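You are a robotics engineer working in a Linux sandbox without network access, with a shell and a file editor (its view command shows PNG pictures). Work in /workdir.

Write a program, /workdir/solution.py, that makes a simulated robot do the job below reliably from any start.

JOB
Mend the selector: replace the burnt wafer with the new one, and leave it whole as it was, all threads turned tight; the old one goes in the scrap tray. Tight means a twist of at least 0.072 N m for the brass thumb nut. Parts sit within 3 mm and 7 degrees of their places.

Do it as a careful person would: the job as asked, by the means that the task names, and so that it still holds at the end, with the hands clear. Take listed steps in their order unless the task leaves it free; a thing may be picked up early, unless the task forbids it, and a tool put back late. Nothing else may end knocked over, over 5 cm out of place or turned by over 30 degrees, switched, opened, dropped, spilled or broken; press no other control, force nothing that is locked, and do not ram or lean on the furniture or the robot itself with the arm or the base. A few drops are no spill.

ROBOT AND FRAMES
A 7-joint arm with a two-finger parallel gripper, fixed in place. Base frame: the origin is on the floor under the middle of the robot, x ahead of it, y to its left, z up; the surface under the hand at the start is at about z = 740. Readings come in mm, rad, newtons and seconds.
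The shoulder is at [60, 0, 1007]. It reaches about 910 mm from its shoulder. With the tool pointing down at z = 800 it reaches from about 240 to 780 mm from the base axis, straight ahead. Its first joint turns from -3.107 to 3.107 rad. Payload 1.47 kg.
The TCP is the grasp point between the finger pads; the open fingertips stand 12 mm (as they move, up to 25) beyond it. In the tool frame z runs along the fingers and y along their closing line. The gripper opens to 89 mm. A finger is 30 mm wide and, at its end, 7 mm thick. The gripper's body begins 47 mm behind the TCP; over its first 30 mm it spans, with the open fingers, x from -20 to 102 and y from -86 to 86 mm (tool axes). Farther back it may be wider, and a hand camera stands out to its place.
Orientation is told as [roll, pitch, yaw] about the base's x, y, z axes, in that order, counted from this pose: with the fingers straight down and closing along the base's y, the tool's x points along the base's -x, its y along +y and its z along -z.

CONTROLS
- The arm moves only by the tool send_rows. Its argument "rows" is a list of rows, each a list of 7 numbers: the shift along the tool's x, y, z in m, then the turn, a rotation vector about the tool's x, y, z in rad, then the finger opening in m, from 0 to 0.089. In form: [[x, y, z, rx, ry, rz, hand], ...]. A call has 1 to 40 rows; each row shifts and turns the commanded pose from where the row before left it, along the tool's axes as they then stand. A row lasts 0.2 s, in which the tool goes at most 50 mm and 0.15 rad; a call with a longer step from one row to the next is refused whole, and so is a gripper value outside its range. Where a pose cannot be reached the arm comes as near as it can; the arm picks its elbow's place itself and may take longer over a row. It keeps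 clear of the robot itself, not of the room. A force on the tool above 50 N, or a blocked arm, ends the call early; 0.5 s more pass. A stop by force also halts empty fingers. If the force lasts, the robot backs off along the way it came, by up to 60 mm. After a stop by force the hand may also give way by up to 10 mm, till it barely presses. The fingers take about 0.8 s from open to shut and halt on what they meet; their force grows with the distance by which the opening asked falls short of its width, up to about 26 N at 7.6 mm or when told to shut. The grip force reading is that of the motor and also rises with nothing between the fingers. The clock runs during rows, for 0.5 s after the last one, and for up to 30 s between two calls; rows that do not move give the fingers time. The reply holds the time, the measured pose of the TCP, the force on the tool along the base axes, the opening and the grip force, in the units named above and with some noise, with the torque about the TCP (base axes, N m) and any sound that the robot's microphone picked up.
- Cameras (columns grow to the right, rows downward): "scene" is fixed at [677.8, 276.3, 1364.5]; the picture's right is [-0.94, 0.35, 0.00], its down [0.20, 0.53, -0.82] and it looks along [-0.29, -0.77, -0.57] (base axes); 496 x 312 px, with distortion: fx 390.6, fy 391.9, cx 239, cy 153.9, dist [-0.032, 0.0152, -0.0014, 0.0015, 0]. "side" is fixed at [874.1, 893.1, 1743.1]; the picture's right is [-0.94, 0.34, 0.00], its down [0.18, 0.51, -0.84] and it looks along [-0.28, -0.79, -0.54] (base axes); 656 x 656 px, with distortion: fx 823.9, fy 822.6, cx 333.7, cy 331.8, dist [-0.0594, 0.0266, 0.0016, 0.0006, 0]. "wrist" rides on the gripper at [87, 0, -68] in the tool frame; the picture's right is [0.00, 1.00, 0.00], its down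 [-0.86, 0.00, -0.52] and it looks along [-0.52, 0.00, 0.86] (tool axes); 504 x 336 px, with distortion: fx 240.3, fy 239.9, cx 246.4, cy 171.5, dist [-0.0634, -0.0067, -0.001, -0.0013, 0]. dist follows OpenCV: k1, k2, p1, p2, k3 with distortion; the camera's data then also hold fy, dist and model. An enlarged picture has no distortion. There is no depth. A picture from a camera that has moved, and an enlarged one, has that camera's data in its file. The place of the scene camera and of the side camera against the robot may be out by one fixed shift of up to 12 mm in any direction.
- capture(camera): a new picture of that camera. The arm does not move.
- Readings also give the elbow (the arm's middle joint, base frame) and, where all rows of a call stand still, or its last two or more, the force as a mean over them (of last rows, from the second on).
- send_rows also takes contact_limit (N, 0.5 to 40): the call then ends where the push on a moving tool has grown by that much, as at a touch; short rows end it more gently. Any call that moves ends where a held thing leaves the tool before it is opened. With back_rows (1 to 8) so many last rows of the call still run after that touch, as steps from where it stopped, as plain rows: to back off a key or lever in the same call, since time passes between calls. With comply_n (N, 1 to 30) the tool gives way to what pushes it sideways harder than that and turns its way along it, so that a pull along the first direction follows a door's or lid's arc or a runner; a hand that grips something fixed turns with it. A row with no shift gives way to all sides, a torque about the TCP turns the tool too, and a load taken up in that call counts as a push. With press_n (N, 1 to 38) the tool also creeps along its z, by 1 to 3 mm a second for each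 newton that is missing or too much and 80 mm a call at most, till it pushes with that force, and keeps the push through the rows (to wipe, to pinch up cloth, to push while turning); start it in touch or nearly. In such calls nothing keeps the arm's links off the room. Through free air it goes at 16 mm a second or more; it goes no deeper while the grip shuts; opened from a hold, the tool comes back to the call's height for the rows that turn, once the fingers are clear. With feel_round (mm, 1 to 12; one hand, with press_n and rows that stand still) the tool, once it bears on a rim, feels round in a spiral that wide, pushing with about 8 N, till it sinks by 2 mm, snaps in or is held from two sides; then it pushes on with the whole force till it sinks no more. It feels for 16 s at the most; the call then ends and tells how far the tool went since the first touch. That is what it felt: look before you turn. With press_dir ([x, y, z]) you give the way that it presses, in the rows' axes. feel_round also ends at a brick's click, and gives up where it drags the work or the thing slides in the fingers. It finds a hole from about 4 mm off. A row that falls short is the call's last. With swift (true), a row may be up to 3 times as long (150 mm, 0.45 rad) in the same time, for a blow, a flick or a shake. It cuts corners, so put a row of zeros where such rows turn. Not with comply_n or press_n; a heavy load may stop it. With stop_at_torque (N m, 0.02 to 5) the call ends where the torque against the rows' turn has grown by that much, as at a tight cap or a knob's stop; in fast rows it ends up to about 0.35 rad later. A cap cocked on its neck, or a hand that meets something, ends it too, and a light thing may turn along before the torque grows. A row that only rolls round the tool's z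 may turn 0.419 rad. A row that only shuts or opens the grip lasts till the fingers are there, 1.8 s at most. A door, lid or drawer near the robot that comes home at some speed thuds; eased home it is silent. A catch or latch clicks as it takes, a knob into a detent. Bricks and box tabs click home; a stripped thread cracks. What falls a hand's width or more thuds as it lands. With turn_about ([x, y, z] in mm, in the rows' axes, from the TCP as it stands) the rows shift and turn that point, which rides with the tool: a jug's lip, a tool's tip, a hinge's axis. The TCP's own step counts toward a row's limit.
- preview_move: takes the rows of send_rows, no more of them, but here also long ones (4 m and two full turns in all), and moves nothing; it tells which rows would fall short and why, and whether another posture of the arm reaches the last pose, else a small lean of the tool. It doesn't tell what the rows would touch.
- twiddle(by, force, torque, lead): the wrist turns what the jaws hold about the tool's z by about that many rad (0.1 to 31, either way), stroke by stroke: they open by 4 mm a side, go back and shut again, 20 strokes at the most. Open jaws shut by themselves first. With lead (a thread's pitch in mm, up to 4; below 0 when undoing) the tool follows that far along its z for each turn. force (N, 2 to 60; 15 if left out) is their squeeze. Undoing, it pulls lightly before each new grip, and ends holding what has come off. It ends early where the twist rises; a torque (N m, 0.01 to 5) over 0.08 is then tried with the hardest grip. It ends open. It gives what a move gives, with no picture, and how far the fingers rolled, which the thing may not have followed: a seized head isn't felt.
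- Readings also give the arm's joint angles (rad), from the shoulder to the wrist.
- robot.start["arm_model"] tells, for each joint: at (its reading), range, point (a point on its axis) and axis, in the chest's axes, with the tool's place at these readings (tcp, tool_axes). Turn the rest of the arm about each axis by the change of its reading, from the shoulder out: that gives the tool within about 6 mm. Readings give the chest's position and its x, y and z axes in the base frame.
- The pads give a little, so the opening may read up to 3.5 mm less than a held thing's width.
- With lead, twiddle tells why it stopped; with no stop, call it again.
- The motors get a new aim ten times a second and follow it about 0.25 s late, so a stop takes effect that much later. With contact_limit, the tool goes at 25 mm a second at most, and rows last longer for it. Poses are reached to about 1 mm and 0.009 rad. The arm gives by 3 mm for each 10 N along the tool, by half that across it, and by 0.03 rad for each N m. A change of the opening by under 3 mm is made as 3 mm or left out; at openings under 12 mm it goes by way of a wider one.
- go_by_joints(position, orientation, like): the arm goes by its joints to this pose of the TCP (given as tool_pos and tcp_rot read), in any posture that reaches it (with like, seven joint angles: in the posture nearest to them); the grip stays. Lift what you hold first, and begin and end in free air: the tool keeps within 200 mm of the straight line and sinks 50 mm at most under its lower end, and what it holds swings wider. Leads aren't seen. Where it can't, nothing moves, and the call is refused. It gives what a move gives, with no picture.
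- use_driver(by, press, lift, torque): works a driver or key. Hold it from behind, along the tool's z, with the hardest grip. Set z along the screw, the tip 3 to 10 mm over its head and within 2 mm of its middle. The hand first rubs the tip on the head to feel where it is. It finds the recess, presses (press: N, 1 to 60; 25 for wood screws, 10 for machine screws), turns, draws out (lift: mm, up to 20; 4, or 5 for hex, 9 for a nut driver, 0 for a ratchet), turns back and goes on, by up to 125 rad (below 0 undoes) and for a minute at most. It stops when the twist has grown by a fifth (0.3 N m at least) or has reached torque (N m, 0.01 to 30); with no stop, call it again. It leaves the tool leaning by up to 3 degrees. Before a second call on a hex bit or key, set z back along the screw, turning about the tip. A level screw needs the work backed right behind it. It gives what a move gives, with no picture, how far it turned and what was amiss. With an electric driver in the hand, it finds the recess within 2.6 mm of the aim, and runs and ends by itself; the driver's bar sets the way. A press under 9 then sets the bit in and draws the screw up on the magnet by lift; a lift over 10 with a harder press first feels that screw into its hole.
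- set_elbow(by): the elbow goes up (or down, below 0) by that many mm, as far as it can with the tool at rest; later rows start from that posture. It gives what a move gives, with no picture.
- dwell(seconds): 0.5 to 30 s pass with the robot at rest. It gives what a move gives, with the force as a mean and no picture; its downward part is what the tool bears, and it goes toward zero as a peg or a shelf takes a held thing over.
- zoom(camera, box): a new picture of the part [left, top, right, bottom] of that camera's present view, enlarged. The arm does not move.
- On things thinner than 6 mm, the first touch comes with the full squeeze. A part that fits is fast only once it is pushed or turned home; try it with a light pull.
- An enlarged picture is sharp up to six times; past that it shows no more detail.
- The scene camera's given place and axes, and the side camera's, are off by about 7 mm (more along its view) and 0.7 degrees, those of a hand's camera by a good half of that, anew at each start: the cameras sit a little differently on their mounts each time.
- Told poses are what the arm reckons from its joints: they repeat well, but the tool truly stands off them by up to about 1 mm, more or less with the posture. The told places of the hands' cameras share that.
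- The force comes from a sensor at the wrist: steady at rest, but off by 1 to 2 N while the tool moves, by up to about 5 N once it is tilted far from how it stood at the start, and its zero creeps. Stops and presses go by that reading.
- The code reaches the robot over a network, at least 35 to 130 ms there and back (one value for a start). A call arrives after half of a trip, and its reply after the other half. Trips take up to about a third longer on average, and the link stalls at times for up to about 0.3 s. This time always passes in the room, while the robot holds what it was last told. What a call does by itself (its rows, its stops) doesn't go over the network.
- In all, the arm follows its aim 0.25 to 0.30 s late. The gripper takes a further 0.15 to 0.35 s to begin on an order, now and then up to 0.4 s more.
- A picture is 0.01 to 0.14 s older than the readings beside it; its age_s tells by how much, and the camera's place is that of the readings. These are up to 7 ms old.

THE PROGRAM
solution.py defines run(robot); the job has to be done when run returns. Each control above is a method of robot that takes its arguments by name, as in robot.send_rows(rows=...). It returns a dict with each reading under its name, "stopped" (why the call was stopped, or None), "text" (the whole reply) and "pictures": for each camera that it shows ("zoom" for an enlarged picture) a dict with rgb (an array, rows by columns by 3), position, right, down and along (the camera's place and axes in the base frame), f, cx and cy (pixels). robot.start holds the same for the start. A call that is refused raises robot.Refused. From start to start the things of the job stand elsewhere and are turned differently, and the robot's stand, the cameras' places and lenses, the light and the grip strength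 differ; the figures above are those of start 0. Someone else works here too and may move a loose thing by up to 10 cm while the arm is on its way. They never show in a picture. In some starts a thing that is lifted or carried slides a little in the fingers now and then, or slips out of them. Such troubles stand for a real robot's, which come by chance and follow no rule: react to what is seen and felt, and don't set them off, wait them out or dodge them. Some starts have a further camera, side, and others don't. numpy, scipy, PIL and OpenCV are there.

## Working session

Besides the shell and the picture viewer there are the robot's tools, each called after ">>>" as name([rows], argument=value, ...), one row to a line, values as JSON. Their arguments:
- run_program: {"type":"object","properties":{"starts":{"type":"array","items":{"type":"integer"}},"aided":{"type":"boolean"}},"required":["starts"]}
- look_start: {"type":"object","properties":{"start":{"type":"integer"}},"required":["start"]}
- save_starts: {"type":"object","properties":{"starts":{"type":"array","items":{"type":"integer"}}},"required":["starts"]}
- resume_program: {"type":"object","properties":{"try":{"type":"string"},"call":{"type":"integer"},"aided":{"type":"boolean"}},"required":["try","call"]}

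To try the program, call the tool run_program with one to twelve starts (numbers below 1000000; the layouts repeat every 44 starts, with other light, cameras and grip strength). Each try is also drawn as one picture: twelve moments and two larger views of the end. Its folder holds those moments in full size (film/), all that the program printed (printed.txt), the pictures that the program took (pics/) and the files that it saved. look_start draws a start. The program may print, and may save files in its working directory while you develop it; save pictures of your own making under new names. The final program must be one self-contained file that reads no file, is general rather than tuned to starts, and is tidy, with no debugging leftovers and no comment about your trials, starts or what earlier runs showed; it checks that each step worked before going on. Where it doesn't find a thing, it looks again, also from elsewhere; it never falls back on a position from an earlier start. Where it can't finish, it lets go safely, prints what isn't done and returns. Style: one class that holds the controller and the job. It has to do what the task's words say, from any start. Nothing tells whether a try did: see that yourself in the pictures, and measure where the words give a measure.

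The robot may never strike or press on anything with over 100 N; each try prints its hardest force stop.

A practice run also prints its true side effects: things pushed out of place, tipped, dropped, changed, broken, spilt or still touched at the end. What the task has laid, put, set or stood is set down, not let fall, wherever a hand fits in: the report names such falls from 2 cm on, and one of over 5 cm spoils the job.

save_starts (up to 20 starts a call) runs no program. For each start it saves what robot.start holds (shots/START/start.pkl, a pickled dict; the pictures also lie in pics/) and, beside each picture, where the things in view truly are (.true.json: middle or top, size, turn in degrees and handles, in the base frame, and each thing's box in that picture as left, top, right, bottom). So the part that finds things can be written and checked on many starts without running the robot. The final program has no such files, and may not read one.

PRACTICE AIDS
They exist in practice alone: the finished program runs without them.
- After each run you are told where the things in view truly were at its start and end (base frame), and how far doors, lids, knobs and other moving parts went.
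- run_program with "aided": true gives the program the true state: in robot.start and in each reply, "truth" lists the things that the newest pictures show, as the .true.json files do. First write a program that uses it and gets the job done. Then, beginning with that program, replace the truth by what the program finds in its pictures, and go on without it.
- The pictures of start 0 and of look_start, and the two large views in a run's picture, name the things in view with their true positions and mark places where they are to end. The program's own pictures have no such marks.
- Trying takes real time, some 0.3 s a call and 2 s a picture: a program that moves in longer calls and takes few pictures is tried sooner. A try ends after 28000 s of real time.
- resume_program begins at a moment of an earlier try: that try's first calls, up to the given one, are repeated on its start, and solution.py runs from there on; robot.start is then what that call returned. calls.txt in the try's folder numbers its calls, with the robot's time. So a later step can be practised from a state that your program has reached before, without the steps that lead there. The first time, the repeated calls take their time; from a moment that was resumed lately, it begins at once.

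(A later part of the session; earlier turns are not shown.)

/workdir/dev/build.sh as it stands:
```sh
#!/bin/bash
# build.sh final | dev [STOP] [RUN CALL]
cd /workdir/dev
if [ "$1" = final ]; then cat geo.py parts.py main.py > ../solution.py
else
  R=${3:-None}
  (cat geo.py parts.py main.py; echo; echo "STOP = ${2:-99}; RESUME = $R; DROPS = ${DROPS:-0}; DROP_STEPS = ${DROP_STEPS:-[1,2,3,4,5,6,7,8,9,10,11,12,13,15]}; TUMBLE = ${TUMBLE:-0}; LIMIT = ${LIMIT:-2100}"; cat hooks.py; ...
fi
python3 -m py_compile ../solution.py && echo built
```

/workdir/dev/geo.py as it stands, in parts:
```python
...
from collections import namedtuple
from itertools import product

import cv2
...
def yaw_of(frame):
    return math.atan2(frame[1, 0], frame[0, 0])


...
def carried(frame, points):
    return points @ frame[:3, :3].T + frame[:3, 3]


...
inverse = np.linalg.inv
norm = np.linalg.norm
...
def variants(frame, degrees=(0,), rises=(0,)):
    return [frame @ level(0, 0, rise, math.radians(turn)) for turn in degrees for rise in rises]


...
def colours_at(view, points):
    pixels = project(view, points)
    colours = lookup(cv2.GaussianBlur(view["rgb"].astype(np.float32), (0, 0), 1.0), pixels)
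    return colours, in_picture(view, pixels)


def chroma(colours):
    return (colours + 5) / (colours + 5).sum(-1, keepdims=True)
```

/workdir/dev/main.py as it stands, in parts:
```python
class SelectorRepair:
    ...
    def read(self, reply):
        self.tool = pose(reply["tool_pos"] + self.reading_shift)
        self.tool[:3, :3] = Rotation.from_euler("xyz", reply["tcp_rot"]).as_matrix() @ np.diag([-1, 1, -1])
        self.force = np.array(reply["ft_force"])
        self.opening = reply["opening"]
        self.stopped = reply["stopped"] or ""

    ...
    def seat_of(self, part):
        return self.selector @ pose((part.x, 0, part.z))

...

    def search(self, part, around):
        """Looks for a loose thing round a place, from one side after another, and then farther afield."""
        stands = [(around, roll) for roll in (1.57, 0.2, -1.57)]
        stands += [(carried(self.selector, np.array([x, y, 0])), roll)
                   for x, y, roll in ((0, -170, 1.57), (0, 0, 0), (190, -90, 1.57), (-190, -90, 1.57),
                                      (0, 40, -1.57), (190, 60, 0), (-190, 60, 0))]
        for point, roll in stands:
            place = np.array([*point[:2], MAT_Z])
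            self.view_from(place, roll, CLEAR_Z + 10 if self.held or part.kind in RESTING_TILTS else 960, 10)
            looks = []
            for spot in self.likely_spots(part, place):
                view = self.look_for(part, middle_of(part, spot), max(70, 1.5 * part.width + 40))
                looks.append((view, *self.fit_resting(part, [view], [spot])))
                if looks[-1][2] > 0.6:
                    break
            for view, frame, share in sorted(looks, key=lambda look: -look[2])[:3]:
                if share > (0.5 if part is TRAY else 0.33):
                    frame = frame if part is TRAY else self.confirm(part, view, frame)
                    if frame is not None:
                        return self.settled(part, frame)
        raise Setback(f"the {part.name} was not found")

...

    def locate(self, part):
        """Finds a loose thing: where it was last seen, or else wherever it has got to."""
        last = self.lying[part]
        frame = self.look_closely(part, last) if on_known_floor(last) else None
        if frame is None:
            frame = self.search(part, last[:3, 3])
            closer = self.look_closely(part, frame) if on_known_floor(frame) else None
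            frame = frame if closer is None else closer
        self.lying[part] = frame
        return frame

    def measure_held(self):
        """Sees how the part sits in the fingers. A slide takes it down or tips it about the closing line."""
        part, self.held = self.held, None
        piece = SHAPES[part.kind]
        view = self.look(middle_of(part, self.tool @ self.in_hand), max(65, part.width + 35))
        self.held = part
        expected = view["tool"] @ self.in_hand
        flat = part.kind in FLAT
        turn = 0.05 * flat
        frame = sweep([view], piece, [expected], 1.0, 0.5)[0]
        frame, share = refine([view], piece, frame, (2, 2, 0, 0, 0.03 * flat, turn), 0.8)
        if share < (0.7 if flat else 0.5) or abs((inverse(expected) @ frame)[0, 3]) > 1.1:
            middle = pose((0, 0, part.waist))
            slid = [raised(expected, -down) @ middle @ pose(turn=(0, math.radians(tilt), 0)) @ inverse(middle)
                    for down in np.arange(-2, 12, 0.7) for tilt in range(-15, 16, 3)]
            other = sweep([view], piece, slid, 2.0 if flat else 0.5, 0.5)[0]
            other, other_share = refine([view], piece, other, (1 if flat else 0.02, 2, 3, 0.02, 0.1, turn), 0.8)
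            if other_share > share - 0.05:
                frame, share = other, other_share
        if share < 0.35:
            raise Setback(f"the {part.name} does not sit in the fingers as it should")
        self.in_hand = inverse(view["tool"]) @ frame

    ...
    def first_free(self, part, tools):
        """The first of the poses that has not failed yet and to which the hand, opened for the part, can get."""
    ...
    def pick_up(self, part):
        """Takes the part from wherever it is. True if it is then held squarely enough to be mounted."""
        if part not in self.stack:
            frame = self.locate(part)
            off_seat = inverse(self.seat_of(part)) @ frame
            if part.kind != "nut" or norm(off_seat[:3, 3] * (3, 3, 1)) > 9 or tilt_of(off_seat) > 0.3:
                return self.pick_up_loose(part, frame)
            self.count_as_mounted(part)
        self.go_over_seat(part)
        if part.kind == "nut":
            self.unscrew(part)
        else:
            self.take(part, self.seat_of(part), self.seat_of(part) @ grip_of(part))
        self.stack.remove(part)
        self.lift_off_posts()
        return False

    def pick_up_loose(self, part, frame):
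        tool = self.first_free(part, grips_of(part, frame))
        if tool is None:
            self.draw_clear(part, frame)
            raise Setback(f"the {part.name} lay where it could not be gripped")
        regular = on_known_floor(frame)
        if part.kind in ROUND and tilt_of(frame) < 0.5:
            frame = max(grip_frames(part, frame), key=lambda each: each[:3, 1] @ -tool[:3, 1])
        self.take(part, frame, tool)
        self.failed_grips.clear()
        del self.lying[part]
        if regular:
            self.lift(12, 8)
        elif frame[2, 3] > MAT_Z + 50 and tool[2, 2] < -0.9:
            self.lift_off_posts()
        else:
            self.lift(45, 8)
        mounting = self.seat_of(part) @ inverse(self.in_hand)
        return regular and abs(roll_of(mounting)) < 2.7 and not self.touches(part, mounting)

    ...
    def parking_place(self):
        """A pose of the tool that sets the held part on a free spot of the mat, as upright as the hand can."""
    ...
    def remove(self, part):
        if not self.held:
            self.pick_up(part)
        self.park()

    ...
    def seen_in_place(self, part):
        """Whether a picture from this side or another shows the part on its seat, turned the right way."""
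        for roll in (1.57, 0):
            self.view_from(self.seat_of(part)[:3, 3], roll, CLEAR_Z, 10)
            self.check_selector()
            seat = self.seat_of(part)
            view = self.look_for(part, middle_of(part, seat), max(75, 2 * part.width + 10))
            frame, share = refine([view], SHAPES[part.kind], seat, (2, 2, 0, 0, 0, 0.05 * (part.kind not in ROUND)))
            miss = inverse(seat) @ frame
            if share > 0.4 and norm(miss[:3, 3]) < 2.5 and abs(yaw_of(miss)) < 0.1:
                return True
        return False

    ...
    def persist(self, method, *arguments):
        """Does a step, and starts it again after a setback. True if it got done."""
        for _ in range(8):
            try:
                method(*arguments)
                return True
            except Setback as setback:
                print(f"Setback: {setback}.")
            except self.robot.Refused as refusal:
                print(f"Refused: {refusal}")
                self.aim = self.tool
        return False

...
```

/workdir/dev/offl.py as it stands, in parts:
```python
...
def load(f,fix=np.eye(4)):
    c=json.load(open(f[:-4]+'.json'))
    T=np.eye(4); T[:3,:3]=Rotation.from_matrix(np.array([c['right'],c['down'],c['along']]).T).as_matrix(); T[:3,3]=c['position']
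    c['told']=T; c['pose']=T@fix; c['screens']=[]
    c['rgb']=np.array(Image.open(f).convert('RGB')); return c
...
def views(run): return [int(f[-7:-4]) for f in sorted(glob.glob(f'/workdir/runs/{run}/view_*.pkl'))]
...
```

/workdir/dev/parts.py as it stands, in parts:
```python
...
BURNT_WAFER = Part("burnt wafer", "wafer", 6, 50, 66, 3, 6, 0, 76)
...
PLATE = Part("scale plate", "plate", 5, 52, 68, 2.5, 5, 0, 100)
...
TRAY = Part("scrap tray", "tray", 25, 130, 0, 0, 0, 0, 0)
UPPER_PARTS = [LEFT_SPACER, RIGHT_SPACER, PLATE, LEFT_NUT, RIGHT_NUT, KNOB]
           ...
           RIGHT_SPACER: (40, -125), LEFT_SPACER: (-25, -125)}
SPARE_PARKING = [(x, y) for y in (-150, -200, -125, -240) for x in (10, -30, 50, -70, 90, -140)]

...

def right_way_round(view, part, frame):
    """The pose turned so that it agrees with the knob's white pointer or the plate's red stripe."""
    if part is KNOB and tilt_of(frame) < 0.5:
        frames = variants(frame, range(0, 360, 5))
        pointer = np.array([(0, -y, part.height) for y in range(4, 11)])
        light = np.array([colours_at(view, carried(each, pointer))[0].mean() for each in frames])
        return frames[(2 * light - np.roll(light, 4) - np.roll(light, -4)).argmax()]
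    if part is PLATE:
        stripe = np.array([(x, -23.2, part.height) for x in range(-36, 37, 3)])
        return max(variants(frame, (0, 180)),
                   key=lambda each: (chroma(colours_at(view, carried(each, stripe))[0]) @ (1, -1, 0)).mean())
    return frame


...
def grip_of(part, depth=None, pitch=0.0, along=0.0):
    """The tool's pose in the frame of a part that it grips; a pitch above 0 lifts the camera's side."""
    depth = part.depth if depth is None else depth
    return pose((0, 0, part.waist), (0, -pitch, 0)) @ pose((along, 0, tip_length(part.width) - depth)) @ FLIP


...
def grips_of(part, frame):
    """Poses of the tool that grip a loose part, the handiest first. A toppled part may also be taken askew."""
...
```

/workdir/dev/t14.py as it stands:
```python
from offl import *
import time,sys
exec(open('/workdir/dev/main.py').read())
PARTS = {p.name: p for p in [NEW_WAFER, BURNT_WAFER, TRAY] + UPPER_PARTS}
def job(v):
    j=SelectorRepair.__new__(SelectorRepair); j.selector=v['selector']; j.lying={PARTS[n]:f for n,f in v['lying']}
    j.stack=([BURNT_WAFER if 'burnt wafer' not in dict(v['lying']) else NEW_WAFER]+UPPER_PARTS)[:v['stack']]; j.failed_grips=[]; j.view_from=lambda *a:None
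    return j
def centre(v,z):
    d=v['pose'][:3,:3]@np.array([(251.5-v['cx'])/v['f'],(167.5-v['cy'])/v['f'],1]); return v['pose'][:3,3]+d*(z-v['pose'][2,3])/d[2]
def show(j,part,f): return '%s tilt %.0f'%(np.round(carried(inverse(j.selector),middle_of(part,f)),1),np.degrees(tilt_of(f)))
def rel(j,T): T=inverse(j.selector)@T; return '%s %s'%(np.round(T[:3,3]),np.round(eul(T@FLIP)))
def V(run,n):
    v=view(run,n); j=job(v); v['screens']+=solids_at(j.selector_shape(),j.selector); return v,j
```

>>> resume_program(try="026_start121", call=53, aided=true)

```text
start 121: the program crashed; ended at 139 s after 0 calls; force stops 0; side effects: none; picture: runs/028_start121/film.png
truly, at the start (base frame, mm): switch spacer middle [500.0, -525.0, 783.0], turned -135.0 degrees; switch spacer middle [500.0, -525.0, 807.0], turned -135.0 degrees; switch spacer middle [455.0, -571.0, 807.0], turned -135.0 degrees; switch spacer middle [500.0, -525.0, 831.0], turned -135.0 degrees; switch spacer middle [455.0, -571.0, 831.0], turned -135.0 degrees; green wafer middle [477.0, -548.0, 795.0], turned -135.0 degrees; new wafer middle [278.0, -643.0, 765.0], turned -148.0 degrees; scale plate middle [477.0, -548.0, 842.0], turned -135.0 degrees; brass thumb nut middle [500.0, -525.0, 852.0], turned -135.0 degrees; brass thumb nut middle [455.0, -571.0, 852.0], turned -135.0 degrees; selector knob middle [477.0, -548.0, 858.0], turned -135.0 degrees; burnt wafer middle [477.0, -548.0, 819.0], turned -135.0 degrees; scrap top [689.0, -425.0, 744.0], turned -118.0 degrees; selector base middle [477.0, -548.0, 800.0], turned -135.0 degrees; parking board middle [331.0, -728.0, 751.0], turned -148.0 degrees
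truly, at the end (base frame, mm): switch spacer middle [500.0, -525.0, 783.0], turned -135.0 degrees; switch spacer middle [500.0, -525.0, 807.0], turned -135.0 degrees; switch spacer middle [455.0, -571.0, 807.0], turned -135.0 degrees; switch spacer middle [500.0, -525.0, 831.0], turned -135.0 degrees; switch spacer middle [455.0, -571.0, 831.0], turned -135.0 degrees; green wafer middle [477.0, -548.0, 795.0], turned -135.0 degrees; new wafer middle [278.0, -643.0, 765.0], turned -148.0 degrees; scale plate middle [477.0, -548.0, 842.0], turned -135.0 degrees; brass thumb nut middle [500.0, -525.0, 852.0], turned -135.0 degrees; brass thumb nut middle [441.0, -547.0, 786.0], turned 59.0 degrees; selector knob middle [339.0, -496.0, 750.0], turned -135.0 degrees; burnt wafer middle [477.0, -548.0, 819.0], turned -135.0 degrees; scrap top [689.0, -425.0, 744.0], turned -118.0 degrees; selector base middle [477.0, -548.0, 800.0], turned -135.0 degrees; parking board middle [331.0, -728.0, 751.0], turned -148.0 degrees; scrap tray middle [689.0, -425.0, 752.0], turned -118.0 degrees
Traceback (most recent call last):
  File "solution.py", line 1474, in run
    DEV['rng'] = rng = random.Random(int(sum(robot.start['pictures']['wrist']['rgb'].ravel()[::97].astype(int))))
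                                             ~~~~~~~~~~~~~~~~~~~~~~~^^^^^^^^^
KeyError: 'wrist'
```

```bash
cd /workdir/dev; sed -i "s/random.Random(int(sum(robot.start\['pictures'\]\['wrist'\]\['rgb'\].ravel()\[::97\].astype(int))))/random.Random(${RANDOM} if RESUME else int(sum(robot.start['pictures']['wrist']['rgb'].ravel()[::97].astype(int))))/" hooks.py; grep -n "random.Random" hooks.py
LIMIT=400 ./build.sh dev 99 "[('026_start126',91,5),('026_start121',53,3),('026_start117',103,6),('026_start123',53,3),('026_start116',240,12),('026_start125',221,12)]"
```

```text
111:    DEV['rng'] = rng = random.Random(8668 if RESUME else int(sum(robot.start['pictures']['wrist']['rgb'].ravel()[::97].astype(int))))
built
```

>>> resume_program(try="026_start126", call=91, aided=true)

```text
start 126: the program ran to its end; ended at 391 s after 62 calls; force stops 0; side effects: none; picture: runs/029_start126/film.png
truly, at the start (base frame, mm): switch spacer middle [500.0, -525.0, 783.0], turned -135.0 degrees; switch spacer middle [500.0, -525.0, 807.0], turned -135.0 degrees; switch spacer middle [500.0, -525.0, 831.0], turned -135.0 degrees; green wafer middle [477.0, -548.0, 795.0], turned -135.0 degrees; new wafer middle [311.0, -640.0, 765.0], turned -157.0 degrees; scale plate middle [477.0, -548.0, 842.0], turned -135.0 degrees; brass thumb nut middle [500.0, -525.0, 852.0], turned -135.0 degrees; brass thumb nut middle [455.0, -571.0, 852.0], turned -135.0 degrees; selector knob middle [477.0, -548.0, 858.0], turned -135.0 degrees; burnt wafer middle [477.0, -548.0, 819.0], turned -135.0 degrees; scrap top [679.0, -450.0, 744.0], turned -136.0 degrees
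truly, at the end (base frame, mm): switch spacer middle [500.0, -526.0, 783.0], turned -135.0 degrees; switch spacer middle [500.0, -526.0, 807.0], turned -135.0 degrees; switch spacer middle [499.0, -525.0, 831.0], turned -136.0 degrees; switch spacer middle [455.0, -571.0, 831.0], turned -132.0 degrees; green wafer middle [477.0, -548.0, 795.0], turned -135.0 degrees; new wafer middle [311.0, -640.0, 765.0], turned -157.0 degrees; scale plate middle [371.0, -443.0, 742.0], turned -125.0 degrees; brass thumb nut middle [424.0, -411.0, 747.0], turned -144.0 degrees; brass thumb nut middle [345.0, -423.0, 749.0], turned -125.0 degrees; selector knob middle [331.0, -494.0, 750.0], turned -123.0 degrees; burnt wafer middle [477.0, -548.0, 819.0], turned -135.0 degrees; scrap top [679.0, -450.0, 744.0], turned -136.0 degrees; selector base middle [477.0, -548.0, 800.0], turned -135.0 degrees; scrap tray middle [679.0, -450.0, 752.0], turned -136.0 degrees; parking board middle [351.0, -732.0, 751.0], turned -157.0 degrees
Setback: the scale plate lay where it could not be gripped.
Setback: the fingers met something on their way to the scale plate.
Setback: the fingers met something on their way to the scale plate.
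Setback: the fingers met something on their way to the scale plate.
Setback: the fingers met something on their way to the scale plate.
Setback: the fingers met something on their way to the scale plate.
Setback: the fingers met something on their way to the scale plate.
Setback: the fingers met something on their way to the scale plate.
Not done: take off the scale plate; take off the right spacer; take off the left spacer; lay the burnt wafer in the tray; mount the new wafer; mount the left spacer; mount the right spacer; mount the scale plate; mount the left thumb nut; mount the right thumb nut; tighten the left thumb nut again; mount the knob.
```

>>> resume_program(try="026_start121", call=53, aided=true)

```text
start 121: the program ran to its end; ended at 182 s after 24 calls; force stops 0; side effects: none; picture: runs/030_start121/film.png
truly, at the start (base frame, mm): switch spacer middle [500.0, -525.0, 783.0], turned -135.0 degrees; switch spacer middle [500.0, -525.0, 807.0], turned -135.0 degrees; switch spacer middle [455.0, -571.0, 807.0], turned -135.0 degrees; switch spacer middle [500.0, -525.0, 831.0], turned -135.0 degrees; switch spacer middle [455.0, -571.0, 831.0], turned -135.0 degrees; green wafer middle [477.0, -548.0, 795.0], turned -135.0 degrees; new wafer middle [278.0, -643.0, 765.0], turned -148.0 degrees; scale plate middle [477.0, -548.0, 842.0], turned -135.0 degrees; brass thumb nut middle [500.0, -525.0, 852.0], turned -135.0 degrees; brass thumb nut middle [455.0, -571.0, 852.0], turned -135.0 degrees; selector knob middle [477.0, -548.0, 858.0], turned -135.0 degrees; burnt wafer middle [477.0, -548.0, 819.0], turned -135.0 degrees; scrap top [689.0, -425.0, 744.0], turned -118.0 degrees; selector base middle [477.0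, -548.0, 800.0], turned -135.0 degrees; parking board middle [331.0, -728.0, 751.0], turned -148.0 degrees
truly, at the end (base frame, mm): switch spacer middle [500.0, -525.0, 783.0], turned -135.0 degrees; switch spacer middle [455.0, -571.0, 783.0], turned -135.0 degrees; switch spacer middle [500.0, -525.0, 807.0], turned -135.0 degrees; switch spacer middle [455.0, -571.0, 807.0], turned -135.0 degrees; switch spacer middle [500.0, -525.0, 831.0], turned -135.0 degrees; switch spacer middle [455.0, -571.0, 831.0], turned -135.0 degrees; green wafer middle [477.0, -548.0, 795.0], turned -135.0 degrees; new wafer middle [278.0, -643.0, 765.0], turned -148.0 degrees; scale plate middle [477.0, -548.0, 842.0], turned -135.0 degrees; brass thumb nut middle [500.0, -525.0, 852.0], turned -135.0 degrees; brass thumb nut middle [255.0, -467.0, 747.0], turned 101.0 degrees; selector knob middle [339.0, -496.0, 750.0], turned -135.0 degrees; burnt wafer middle [477.0, -548.0, 819.0], turned -135.0 degrees; scrap top [689.0, -425.0, 744.0], turned -118.0 degrees; selector base middle [477.0, -548.0, 800.0], turned -135.0 degrees; parking board middle [331.0, -728.0, 751.0], turned -148.0 degrees
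The selector is mended.
```

```bash
cd /workdir/runs; for d in $(ls -d 029* 030*); do echo "=== $d"; grep -v "FIT" $d/log.txt | cut -c1-210 | head -70; done
```

```text
=== 029_start126
RESUMED ('026_start126', 91, 5)
== STEP 4 remove ['scale plate'] at call 91 cpu 0 real 0
      TRUTH switch spacer [-32.   1.  67.] yaw 0 tilt 0
      TRUTH switch spacer [-32.  -1.  91.] yaw -1 tilt 0
      TRUTH switch spacer [31.  1. 91.] yaw 3 tilt 0
      TRUTH brass thumb nut [   1. -155.    9.] yaw -1 tilt 53
92 t260 move<travel<view_from (-9.74 -86.38 220.62 | 0.2 0.0 -9.0) F0.2,-0.1,0.2  Mz0.010 o88.3/0 j7 1.58 
      TRUTH switch spacer [31.  1. 43.] yaw 0 tilt 0
      TRUTH switch spacer [31.  1. 67.] yaw 0 tilt 0
    95 REST 1 scale plate [   6.5 -100.9   38.5] tilt 31 q0.50
    96 REST 1 scale plate [ -14.6 -104.    41.5] tilt 32 q0.32
    97 REST 1 scale plate [   2.7 -100.9    2.5] tilt 0 q0.97
98 t268 move<travel<view_from (3.06 -101.32 169.66 | 0.2 -0.2 64.1) F0.4,-0.1,0.4  Mz0.010 o88.3/0 j7 0.34 
    99 REST 2 scale plate [   2.9 -100.8    2.3] tilt 0 q0.93
100 t274 move<travel<look_closely (2.68 -100.65 80.07 | 0.3 0.0 7.9) F0.1,0.2,0.4  Mz0.010 o67.6/0 j7 1.28 
102 t282 move<travel<reach_for (2.46 -100.86 80.28 | -0.3 0.0 -135.2) F0.1,0.0,0.2  Mz0.010 o0.8/0 j7 -2.25 
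103 t284 move<reach_for<draw_clear (2.60 -100.30 35.18 | -0.3 0.0 -135.2) F0.3,-0.1,0.0  Mz0.010 o0.8/0 j7 -2.23 
104 t287 move<draw_clear<pick_up_loose (2.81 -100.37 29.98 | -0.3 0.0 -135.2) F0.2,-0.2,0.7  Mz0.010 o0.8/0 j7 -2.23 row 7: the force on the tool changed by as much as was asked; th
      TRUTH scale plate [   1. -147.    2.] yaw 10 tilt 0
      TRUTH brass thumb nut [   4. -180.    9.] yaw 10 tilt 90
      TRUTH selector knob [  65. -141.   10.] yaw 12 tilt 0
105 t291 press<draw_clear<pick_up_loose (2.53 -148.73 30.08 | -0.5 0.3 -135.2) F0.5,1.8,4.9 m5.1 Mz-0.010 o0.4/0 j7 -2.23 
      TRUTH scale plate [   1. -150.    2.] yaw 10 tilt 0
106 t292 move<press<draw_clear (2.75 -150.64 29.68 | 0.0 0.1 -135.2) F0.0,-0.4,3.7 m3.1 Mz0.000 o0.0/0 j7 -2.23 
107 t294 move<press<draw_clear (2.75 -150.92 29.78 | 0.0 0.1 -135.2) F-0.1,-0.6,2.2 m1.4 Mz-0.010 o0.8/0 j7 -2.23 
108 t295 move<draw_clear<pick_up_loose (2.68 -150.85 75.48 | -0.1 0.1 -135.1) F0.1,-0.2,0.4  Mz0.010 o0.8/0 j7 -2.27 
!!  Setback('the scale plate lay where it could not be gripped') 
== STEP 4 remove ['scale plate'] at call 108 cpu 8 real 57
109 t303 move<travel<look_closely (3.25 -150.99 80.58 | 0.4 -0.1 8.2) F0.1,-0.1,0.3  Mz0.000 o68.4/0 j7 1.32 
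111 t304 move<travel<reach_for (1.76 -149.37 68.28 | 0.4 -0.1 9.4) F-0.1,-0.4,0.3  Mz0.010 o68.4/0 j7 1.30 
112 t306 move<reach_for<take (1.69 -148.59 38.18 | 0.3 -0.1 9.4) F0.1,-0.8,1.3  Mz0.000 o68.4/1 j7 1.31 row 9: the force on the tool changed by as much as was asked; th
113 t307 back_away<reach_for<take (1.69 -148.74 38.28 | 0.4 -0.1 9.4) F0.1,-0.2,1.0 m1.1 Mz0.000 o68.4/0 j7 1.31 
114 t309 move<back_away<reach_for (1.83 -149.16 83.18 | 0.4 -0.1 9.4) F0.3,-0.1,0.0  Mz0.000 o68.4/0 j7 1.29 
!!  Setback('the fingers met something on their way to the scale plate') 
== STEP 4 remove ['scale plate'] at call 114 cpu 8 real 74
115 t310 move<travel<look_closely (1.76 -149.09 80.08 | 0.4 -0.1 9.4) F0.1,-0.1,0.3  Mz0.010 o68.4/0 j7 1.29 
117 t317 move<travel<reach_for (1.90 -149.37 67.48 | -0.2 -0.1 -170.4) F0.4,-0.1,0.5  Mz0.010 o68.4/0 j7 -1.69 
118 t319 move<reach_for<take (1.83 -149.02 37.98 | 0.0 -0.1 -170.3) F0.4,-0.7,1.9  Mz0.000 o68.4/1 j7 -1.67 row 9: the force on the tool changed by as much as was asked; th
119 t320 back_away<reach_for<take (1.83 -149.02 38.08 | -0.1 -0.1 -170.3) F0.4,-0.7,1.6 m1.6 Mz0.010 o68.4/1 j7 -1.67 
120 t322 move<back_away<reach_for (1.69 -149.02 82.88 | -0.3 -0.1 -170.3) F0.1,-0.1,0.3  Mz0.000 o68.4/0 j7 -1.71 
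!!  Setback('the fingers met something on their way to the scale plate') 
== STEP 4 remove ['scale plate'] at call 120 cpu 8 real 89
121 t328 move<travel<look_closely (1.55 -150.15 79.28 | 0.1 0.1 9.6) F0.0,0.0,0.4  Mz0.010 o68.4/0 j7 1.28 
123 t329 move<travel<reach_for (10.03 -147.30 67.68 | 0.1 0.0 9.6) F0.1,-0.1,0.3  Mz0.010 o68.4/0 j7 1.26 
124 t332 move<reach_for<take (10.10 -147.22 37.88 | -0.0 0.1 9.7) F0.1,-0.4,1.5  Mz0.010 o68.4/0 j7 1.27 row 9: the force on the tool changed by as much as was asked; th
125 t333 back_away<reach_for<take (10.10 -147.37 37.98 | 0.1 -0.0 9.7) F0.3,-0.3,1.4 m1.4 Mz0.010 o68.4/0 j7 1.27 
126 t334 move<back_away<reach_for (10.24 -147.51 82.38 | 0.2 0.0 9.7) F0.1,0.0,0.2  Mz0.000 o68.4/0 j7 1.25 
!!  Setback('the fingers met something on their way to the scale plate') 
== STEP 4 remove ['scale plate'] at call 126 cpu 8 real 105
127 t335 move<travel<look_closely (1.97 -149.16 80.18 | 0.1 -0.0 9.7) F0.2,-0.1,0.5  Mz0.000 o68.4/0 j7 1.27 
129 t342 move<travel<reach_for (-5.66 -150.45 67.88 | -0.2 0.0 -170.4) F0.1,-0.4,0.7  Mz0.000 o68.4/0 j7 -1.70 
130 t344 move<reach_for<take (-6.30 -149.68 38.18 | -0.1 0.0 -170.4) F0.4,-0.5,1.6  Mz0.010 o68.4/0 j7 -1.67 row 9: the force on the tool changed by as much as was asked; th
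131 t345 back_away<reach_for<take (-6.23 -149.89 38.18 | -0.1 0.0 -170.4) F0.0,-0.6,1.4 m1.6 Mz0.000 o68.4/1 j7 -1.67 
132 t347 move<back_away<reach_for (-5.66 -150.60 82.38 | -0.2 0.0 -170.4) F0.1,-0.3,-0.2  Mz0.000 o68.4/0 j7 -1.71 
!!  Setback('the fingers met something on their way to the scale plate') 
== STEP 4 remove ['scale plate'] at call 132 cpu 8 real 121
133 t353 move<travel<look_closely (2.25 -149.02 79.58 | 0.3 0.0 9.5) F0.3,-0.1,0.4  Mz0.010 o68.4/0 j7 1.27 
135 t355 move<travel<reach_for (-5.94 -150.88 66.87 | 0.4 -0.0 9.4) F0.1,-0.2,0.6  Mz0.010 o68.4/0 j7 1.29 
136 t357 move<reach_for<take (-6.37 -149.89 37.97 | 0.2 0.0 9.5) F0.4,-0.6,1.4  Mz0.000 o68.4/0 j7 1.29 row 9: the force on the tool changed by as much as was asked; th
137 t358 back_away<reach_for<take (-6.30 -150.10 37.97 | 0.3 0.0 9.5) F-0.1,-0.2,0.9 m1.1 Mz0.000 o68.4/1 j7 1.29 
138 t359 move<back_away<reach_for (-6.15 -150.95 82.77 | 0.4 0.0 9.5) F0.0,-0.1,0.2  Mz0.000 o68.4/0 j7 1.28 
!!  Setback('the fingers met something on their way to the scale plate') 
== STEP 4 remove ['scale plate'] at call 138 cpu 9 real 137
139 t361 move<travel<look_closely (1.76 -149.94 79.57 | 0.3 0.0 9.5) F0.1,0.0,0.5  Mz0.010 o68.4/0 j7 1.26 
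141 t367 move<travel<reach_for (9.46 -147.72 67.37 | -0.3 -0.1 -170.8) F0.2,-0.4,0.5  Mz0.000 o68.4/0 j7 -1.74 
142 t370 move<reach_for<take (9.67 -147.09 37.87 | -0.1 -0.1 -170.3) F0.1,-0.2,1.6  Mz0.000 o68.4/0 j7 -1.73 row 9: the force on the tool changed by as much as was asked; th
143 t371 back_away<reach_for<take (9.67 -147.23 37.87 | -0.2 -0.1 -170.3) F-0.2,-0.1,1.1 m1.1 Mz0.000 o68.4/0 j7 -1.73 
144 t372 move<back_away<reach_for (9.89 -147.86 82.97 | -0.3 0.0 -170.3) F0.1,-0.1,0.2  Mz0.000 o68.4/0 j7 -1.76 
!!  Setback('the fingers met something on their way to the scale plate') 
== STEP 4 remove ['scale plate'] at call 144 cpu 9 real 151
=== 030_start121
RESUMED ('026_start121', 53, 3)
== STEP 2 remove ['right thumb nut'] at call 53 cpu 0 real 0
      TRUTH switch spacer [-32.  -1.  67.] yaw -0 tilt 0
      TRUTH switch spacer [32. -1. 67.] yaw -0 tilt 0
      TRUTH switch spacer [-32.  -1.  91.] yaw -0 tilt 0
      TRUTH switch spacer [32. -1. 91.] yaw -0 tilt 0
      TRUTH brass thumb nut [ 22. -47.  41.] yaw 161 tilt 0
54 t144 move<travel<view_from (9.53 -52.62 180.25 | 0.0 0.1 -10.4) F-0.4,0.1,0.0  Mz0.000 o88.8/0 j7 1.53 
      TRUTH switch spacer [32. -1. 43.] yaw -0 tilt 0
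    57 REST 1 right thumb nut [  62.9 -129.2   11.4] tilt 131 q0.31
    58 REST 1 right thumb nut [ 65.8 -46.8   6.9] tilt 1 q0.08
    59 REST 1 right thumb nut [  8.3 -48.3   9.1] tilt 90 q0.23
    60 REST 1 right thumb nut [ 26.1 -48.3   9.2] tilt 91 q0.28
    61 REST 1 right thumb nut [ 23.8 -41.3  43.9] tilt 44 q0.38
    62 REST 1 right thumb nut [ 22.8 -47.   42.9] tilt 3 q0.76
63 t153 move<travel<view_from (22.66 -47.50 170.33 | -0.2 0.0 63.1) F-0.4,0.1,-0.2  Mz0.010 o88.8/0 j7 0.30 
    64 REST 2 right thumb nut [ 22.  -46.6  41.5] tilt 5 q0.44
65 t159 move<travel<reach_for (23.33 -50.91 109.52 | 0.1 -0.1 -75.1) F-0.4,0.1,0.0  Mz0.000 o26.9/0 j7 2.54 
66 t162 move<reach_for<take (23.05 -50.91 64.22 | 0.1 -0.1 -74.9) F-0.4,0.1,-0.1  Mz0.000 o26.9/0 j7 2.54 
67 t163 take<pick_up_loose<pick_up (23.05 -50.91 64.32 | 0.1 -0.1 -74.9) F-0.4,0.1,0.3 m0.1 Mz0.010 o18.5/28 j7 2.54 
      TRUTH brass thumb nut [ 22. -48.  86.] yaw 161 tilt 0
68 t166 move<lift<pick_up_loose (22.77 -50.62 109.62 | 0.1 -0.1 -74.9) F-0.4,0.3,-0.5  Mz0.000 o18.5/28 j7 2.55 
      TRUTH brass thumb nut [ 100. -217.   38.] yaw -124 tilt 0
69 t170 move<travel<put_down (104.02 -215.94 60.72 | -0.2 0.0 -0.2) F-0.4,0.1,0.0  Mz0.000 o18.5/28 j7 1.08 
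      TRUTH brass thumb nut [ 100. -216.    7.] yaw -124 tilt 0
70 t174 move<put_down<park (104.10 -215.02 30.22 | -0.2 0.0 -0.2) F-0.3,-0.1,0.4  Mz0.010 o18.5/28 j7 1.06 row 13: the force on the tool changed by as much as was asked; t
71 t175 let_go<put_down<park (104.10 -215.02 30.12 | -0.2 0.0 -0.2) F-0.2,0.1,-0.1 m0.1 Mz-0.010 o26.9/0 j7 1.06 
72 t176 move<put_down<park (104.24 -214.59 75.02 | -0.2 0.0 -0.2) F-0.3,0.3,-0.3  Mz0.000 o26.9/0 j7 1.08 
73 t177 move<travel<look_closely (99.64 -214.51 89.72 | -0.2 0.0 -0.2) F-0.1,0.3,-0.2  Mz0.000 o26.9/0 j7 1.10 
75 t179 withdraw<persist (99.71 -214.73 89.63 | -0.2 0.0 -0.2) F-0.1,0.2,-0.2 m-0.2 Mz0.000 o34.7/0 j7 1.10 
76 t180 move<travel<withdraw (99.78 -215.22 219.93 | -0.2 0.0 -0.2) F-0.4,0.1,0.1  Mz0.000 o34.7/0 j7 1.15 
77 t182 withdraw<persist (99.57 -215.01 220.03 | -0.2 0.0 -0.2) F-0.2,-0.1,-0.1 m-0.1 Mz0.000 o88.8/0 j7 1.15 
== END 77 offset [0.73 0.94 6.69] [-0.24  0.04  0.04] selector [ 478.29 -548.4   740.  ]
```

```bash
cd /workdir/dev; python3 - <<'E'
def sub(f,a,b):
    s=open(f).read(); assert s.count(a)==1,(f,a); open(f,'w').write(s.replace(a,b))
sub('parts.py','''for x in (10, -30, 50, -70, 90, -140)]''','''for x in (10, -30, 50, -70, 90, -175, 185)]''')
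sub('parts.py','''for y in (-150, -200, -125, -240) for''','''for y in (-215, -160, -125, -240) for''')
sub('parts.py','''for x in (10, -30, 50, -70, 90, -175, 185)]''','''for x in (10, -30, 50, -70, 90, -175)] + [(185, -235)]''')
sub('parts.py','''        stripe = np.array([(x, -23.2, part.height) for x in range(-36, 37, 3)])
        return max(variants(frame, (0, 180)),
                   key=lambda each: (chroma(colours_at(view, carried(each, stripe))[0]) @ (1, -1, 0)).mean())
''','''        return max(variants(frame, (0, 180)), key=lambda each: stripe_redness(view, each))
''')
sub('parts.py','''def right_way_round(''','''def stripe_redness(view, plate):
    stripe = np.array([(x, -23.2, PLATE.height) for x in range(-36, 37, 3)])
    return (chroma(colours_at(view, carried(plate, stripe))[0]) @ (1, -1, 0)).mean()


def right_way_round(''')
sub('main.py','''            if share > 0.4 and norm(miss[:3, 3]) < 2.5 and abs(yaw_of(miss)) < 0.1:
''','''            if (share > 0.4 and norm(miss[:3, 3]) < 2.5 and abs(yaw_of(miss)) < 0.1
                    and (part is not PLATE or stripe_redness(view, frame) > 0.1)):
''')
sub('main.py','''    def search(self, part, around):
''','''    def search(self, part, around, views=10):
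''')
sub('main.py','''        for point, roll in stands:
''','''        for point, roll in stands[:views]:
''')
sub('main.py','''    def locate(self, part):
''','''    def locate(self, part, views=10):
''')
sub('main.py','''            frame = self.search(part, last[:3, 3])
''','''            frame = self.search(part, last[:3, 3], views)
''')
sub('main.py','''    def measure_held(self):''','''    def locate_neighbours(self, part):
        """Looks again at the loose parts near one, as they may have been pushed."""
        for other, frame in list(self.lying.items()):
            if other not in (part, TRAY) and norm((frame - self.lying[part])[:3, 3]) < 50 + part.width / 2:
                with suppress(Setback):
                    self.locate(other, views=2)

    def measure_held(self):''')
sub('geo.py','from itertools import product\n','from contextlib import suppress\nfrom itertools import product\n')
sub('main.py','''        if part not in self.stack:
            frame = self.locate(part)
''','''        if part not in self.stack:
            if self.failed_grips:
                self.locate_neighbours(part)
            frame = self.locate(part)
''')
sub('main.py','''        tool = self.first_free(part, grips_of(part, frame))
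        if tool is None:
''','''        tool = self.first_free(part, grips_of(part, frame)) if len(self.failed_grips) % 4 < 3 else None
        if tool is None:
''')
sub('main.py','''        for _ in range(8):
            try:''','''        for _ in range(10):
            try:''')
E
cat > t17.py <<'E'
from t14 import *
for r in range(118,128):
    run='026_start%d'%r
    for n in views(run):
        v=pickle.load(open(f'/workdir/runs/{run}/view_{n:03d}.pkl','rb'))
        if 'seen_in_place' in v['where'] and v['stack']==4 and 'look_for' in v['where']:
            v,j=V(run,n); s=j.seat_of(PLATE); print(run,n,[round(stripe_redness(v,f),2) for f in variants(s,(0,180))])
# parking places with everything parked
v,j=V('026_start119',views('026_start119')[-1]); 
for run in ('026_start119','026_start123','026_start126','026_start121','026_start117'):
    v,j=V(run,views(run)[-1]); j.lying={TRAY:j.lying[TRAY]}; j.stack=[BURNT_WAFER]+UPPER_PARTS; out=[]
    for p in UPPER_PARTS[::-1]+[BURNT_WAFER]:
        j.stack.remove(p); j.held=p; j.in_hand=inverse(grip_of(p)); t=j.parking_place(); j.lying[p]=t@j.in_hand; out.append(rel(j,t))
    print(out)
    out=[]
    for p in [BURNT_WAFER]+UPPER_PARTS:
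        j.failed_grips=[]; t=j.first_free(p,grips_of(p,j.lying[p])); out.append(rel(j,t)); del j.lying[p]; j.stack.append(p)
    print('   ',out)
E
python3 t17.py; DROPS=4 DROP_STEPS="[1,2,3,4,5,6,7,8]" LIMIT=1500 ./build.sh dev 9
```

```text
026_start118 267 [np.float64(0.29), np.float64(0.04)]
026_start119 242 [np.float64(0.29), np.float64(0.06)]
026_start120 236 [np.float64(0.32), np.float64(0.06)]
026_start122 228 [np.float64(0.33), np.float64(0.05)]
026_start127 216 [np.float64(0.32), np.float64(0.04)]
['[ -85. -215.   30.] [0. 0. 0.]', '[ 100. -215.   30.] [0. 0. 0.]', '[ -80. -150.   30.] [0. 0. 0.]', '[  10. -190.   23.] [0. 0. 0.]', '[  40. -125.   30.] [0. 0. 0.]', '[ -25. -125.   30.] [0. 0. 0.]', '[-175. -215.   23.] [0. 0. 0.]']
    ['[-175. -215.   26.] [0. 0. 0.]', '[ -25. -125.   30.] [0. 0. 0.]', '[  40. -125.   30.] [0. 0. 0.]', '[  10. -190.   25.] [0. 0. 0.]', '[ -80. -150.   30.] [0. 0. 0.]', '[ 100. -215.   30.] [0. 0. 0.]', '[ -85. -215.   30.] [0. 0. 0.]']
['[ -85. -215.   30.] [0. 0. 0.]', '[ 100. -215.   30.] [0. 0. 0.]', '[ -80. -150.   30.] [0. 0. 0.]', '[  10. -190.   23.] [0. 0. 0.]', '[  40. -125.   30.] [0. 0. 0.]', '[ -25. -125.   30.] [0. 0. 0.]', '[-175. -215.   23.] [0. 0. 0.]']
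    ['[-175. -215.   26.] [0. 0. 0.]', '[ -25. -125.   30.] [0. 0. 0.]', '[  40. -125.   30.] [0. 0. 0.]', '[  10. -190.   25.] [0. 0. 0.]', '[ -80. -150.   30.] [0. 0. 0.]', '[ 100. -215.   30.] [0. 0. 0.]', '[ -85. -215.   30.] [0. 0. 0.]']
['[ -85. -215.   30.] [ 0.  0. -0.]', '[ 100. -215.   30.] [ 0.  0. -0.]', '[ -80. -150.   30.] [ 0.  0. -0.]', '[  10. -190.   23.] [ 0.  0. -0.]', '[  40. -125.   30.] [ 0.  0. -0.]', '[ -25. -125.   30.] [ 0.  0. -0.]', '[-175. -215.   23.] [ 0.  0. -0.]']
    ['[-175. -215.   26.] [ 0.  0. -0.]', '[ -25. -125.   30.] [ 0.  0. -0.]', '[  40. -125.   30.] [ 0.  0. -0.]', '[  10. -190.   25.] [ 0.  0. -0.]', '[ -80. -150.   30.] [ 0.  0. -0.]', '[ 100. -215.   30.] [ 0.  0. -0.]', '[ -85. -215.   30.] [ 0.  0. -0.]']
['[ -85. -215.   30.] [ 0.  0. -0.]', '[ 100. -215.   30.] [ 0.  0. -0.]', '[ -80. -150.   30.] [ 0.  0. -0.]', '[  10. -190.   23.] [ 0.  0. -0.]', '[  40. -125.   30.] [ 0.  0. -0.]', '[ -25. -125.   30.] [ 0.  0. -0.]', '[-175. -215.   23.] [ 0.  0. -0.]']
    ['[-175. -215.   26.] [ 0.  0. -0.]', '[ -25. -125.   30.] [ 0.  0. -0.]', '[  40. -125.   30.] [ 0.  0. -0.]', '[  10. -190.   25.] [ 0.  0. -0.]', '[ -80. -150.   30.] [ 0.  0. -0.]', '[ 100. -215.   30.] [ 0.  0. -0.]', '[ -85. -215.   30.] [ 0.  0. -0.]']
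['[ -85. -215.   30.] [ 0.  0. -0.]', '[ 100. -215.   30.] [ 0.  0. -0.]', '[ -80. -150.   30.] [ 0.  0. -0.]', '[  10. -190.   23.] [ 0.  0. -0.]', '[  40. -125.   30.] [ 0.  0. -0.]', '[ -25. -125.   30.] [ 0.  0. -0.]', '[-175. -215.   23.] [ 0.  0. -0.]']
    ['[-175. -215.   26.] [ 0.  0. -0.]', '[ -25. -125.   30.] [ 0.  0. -0.]', '[  40. -125.   30.] [ 0.  0. -0.]', '[  10. -190.   25.] [ 0.  0. -0.]', '[ -80. -150.   30.] [ 0.  0. -0.]', '[ 100. -215.   30.] [ 0.  0. -0.]', '[ -85. -215.   30.] [ 0.  0. -0.]']
built
```

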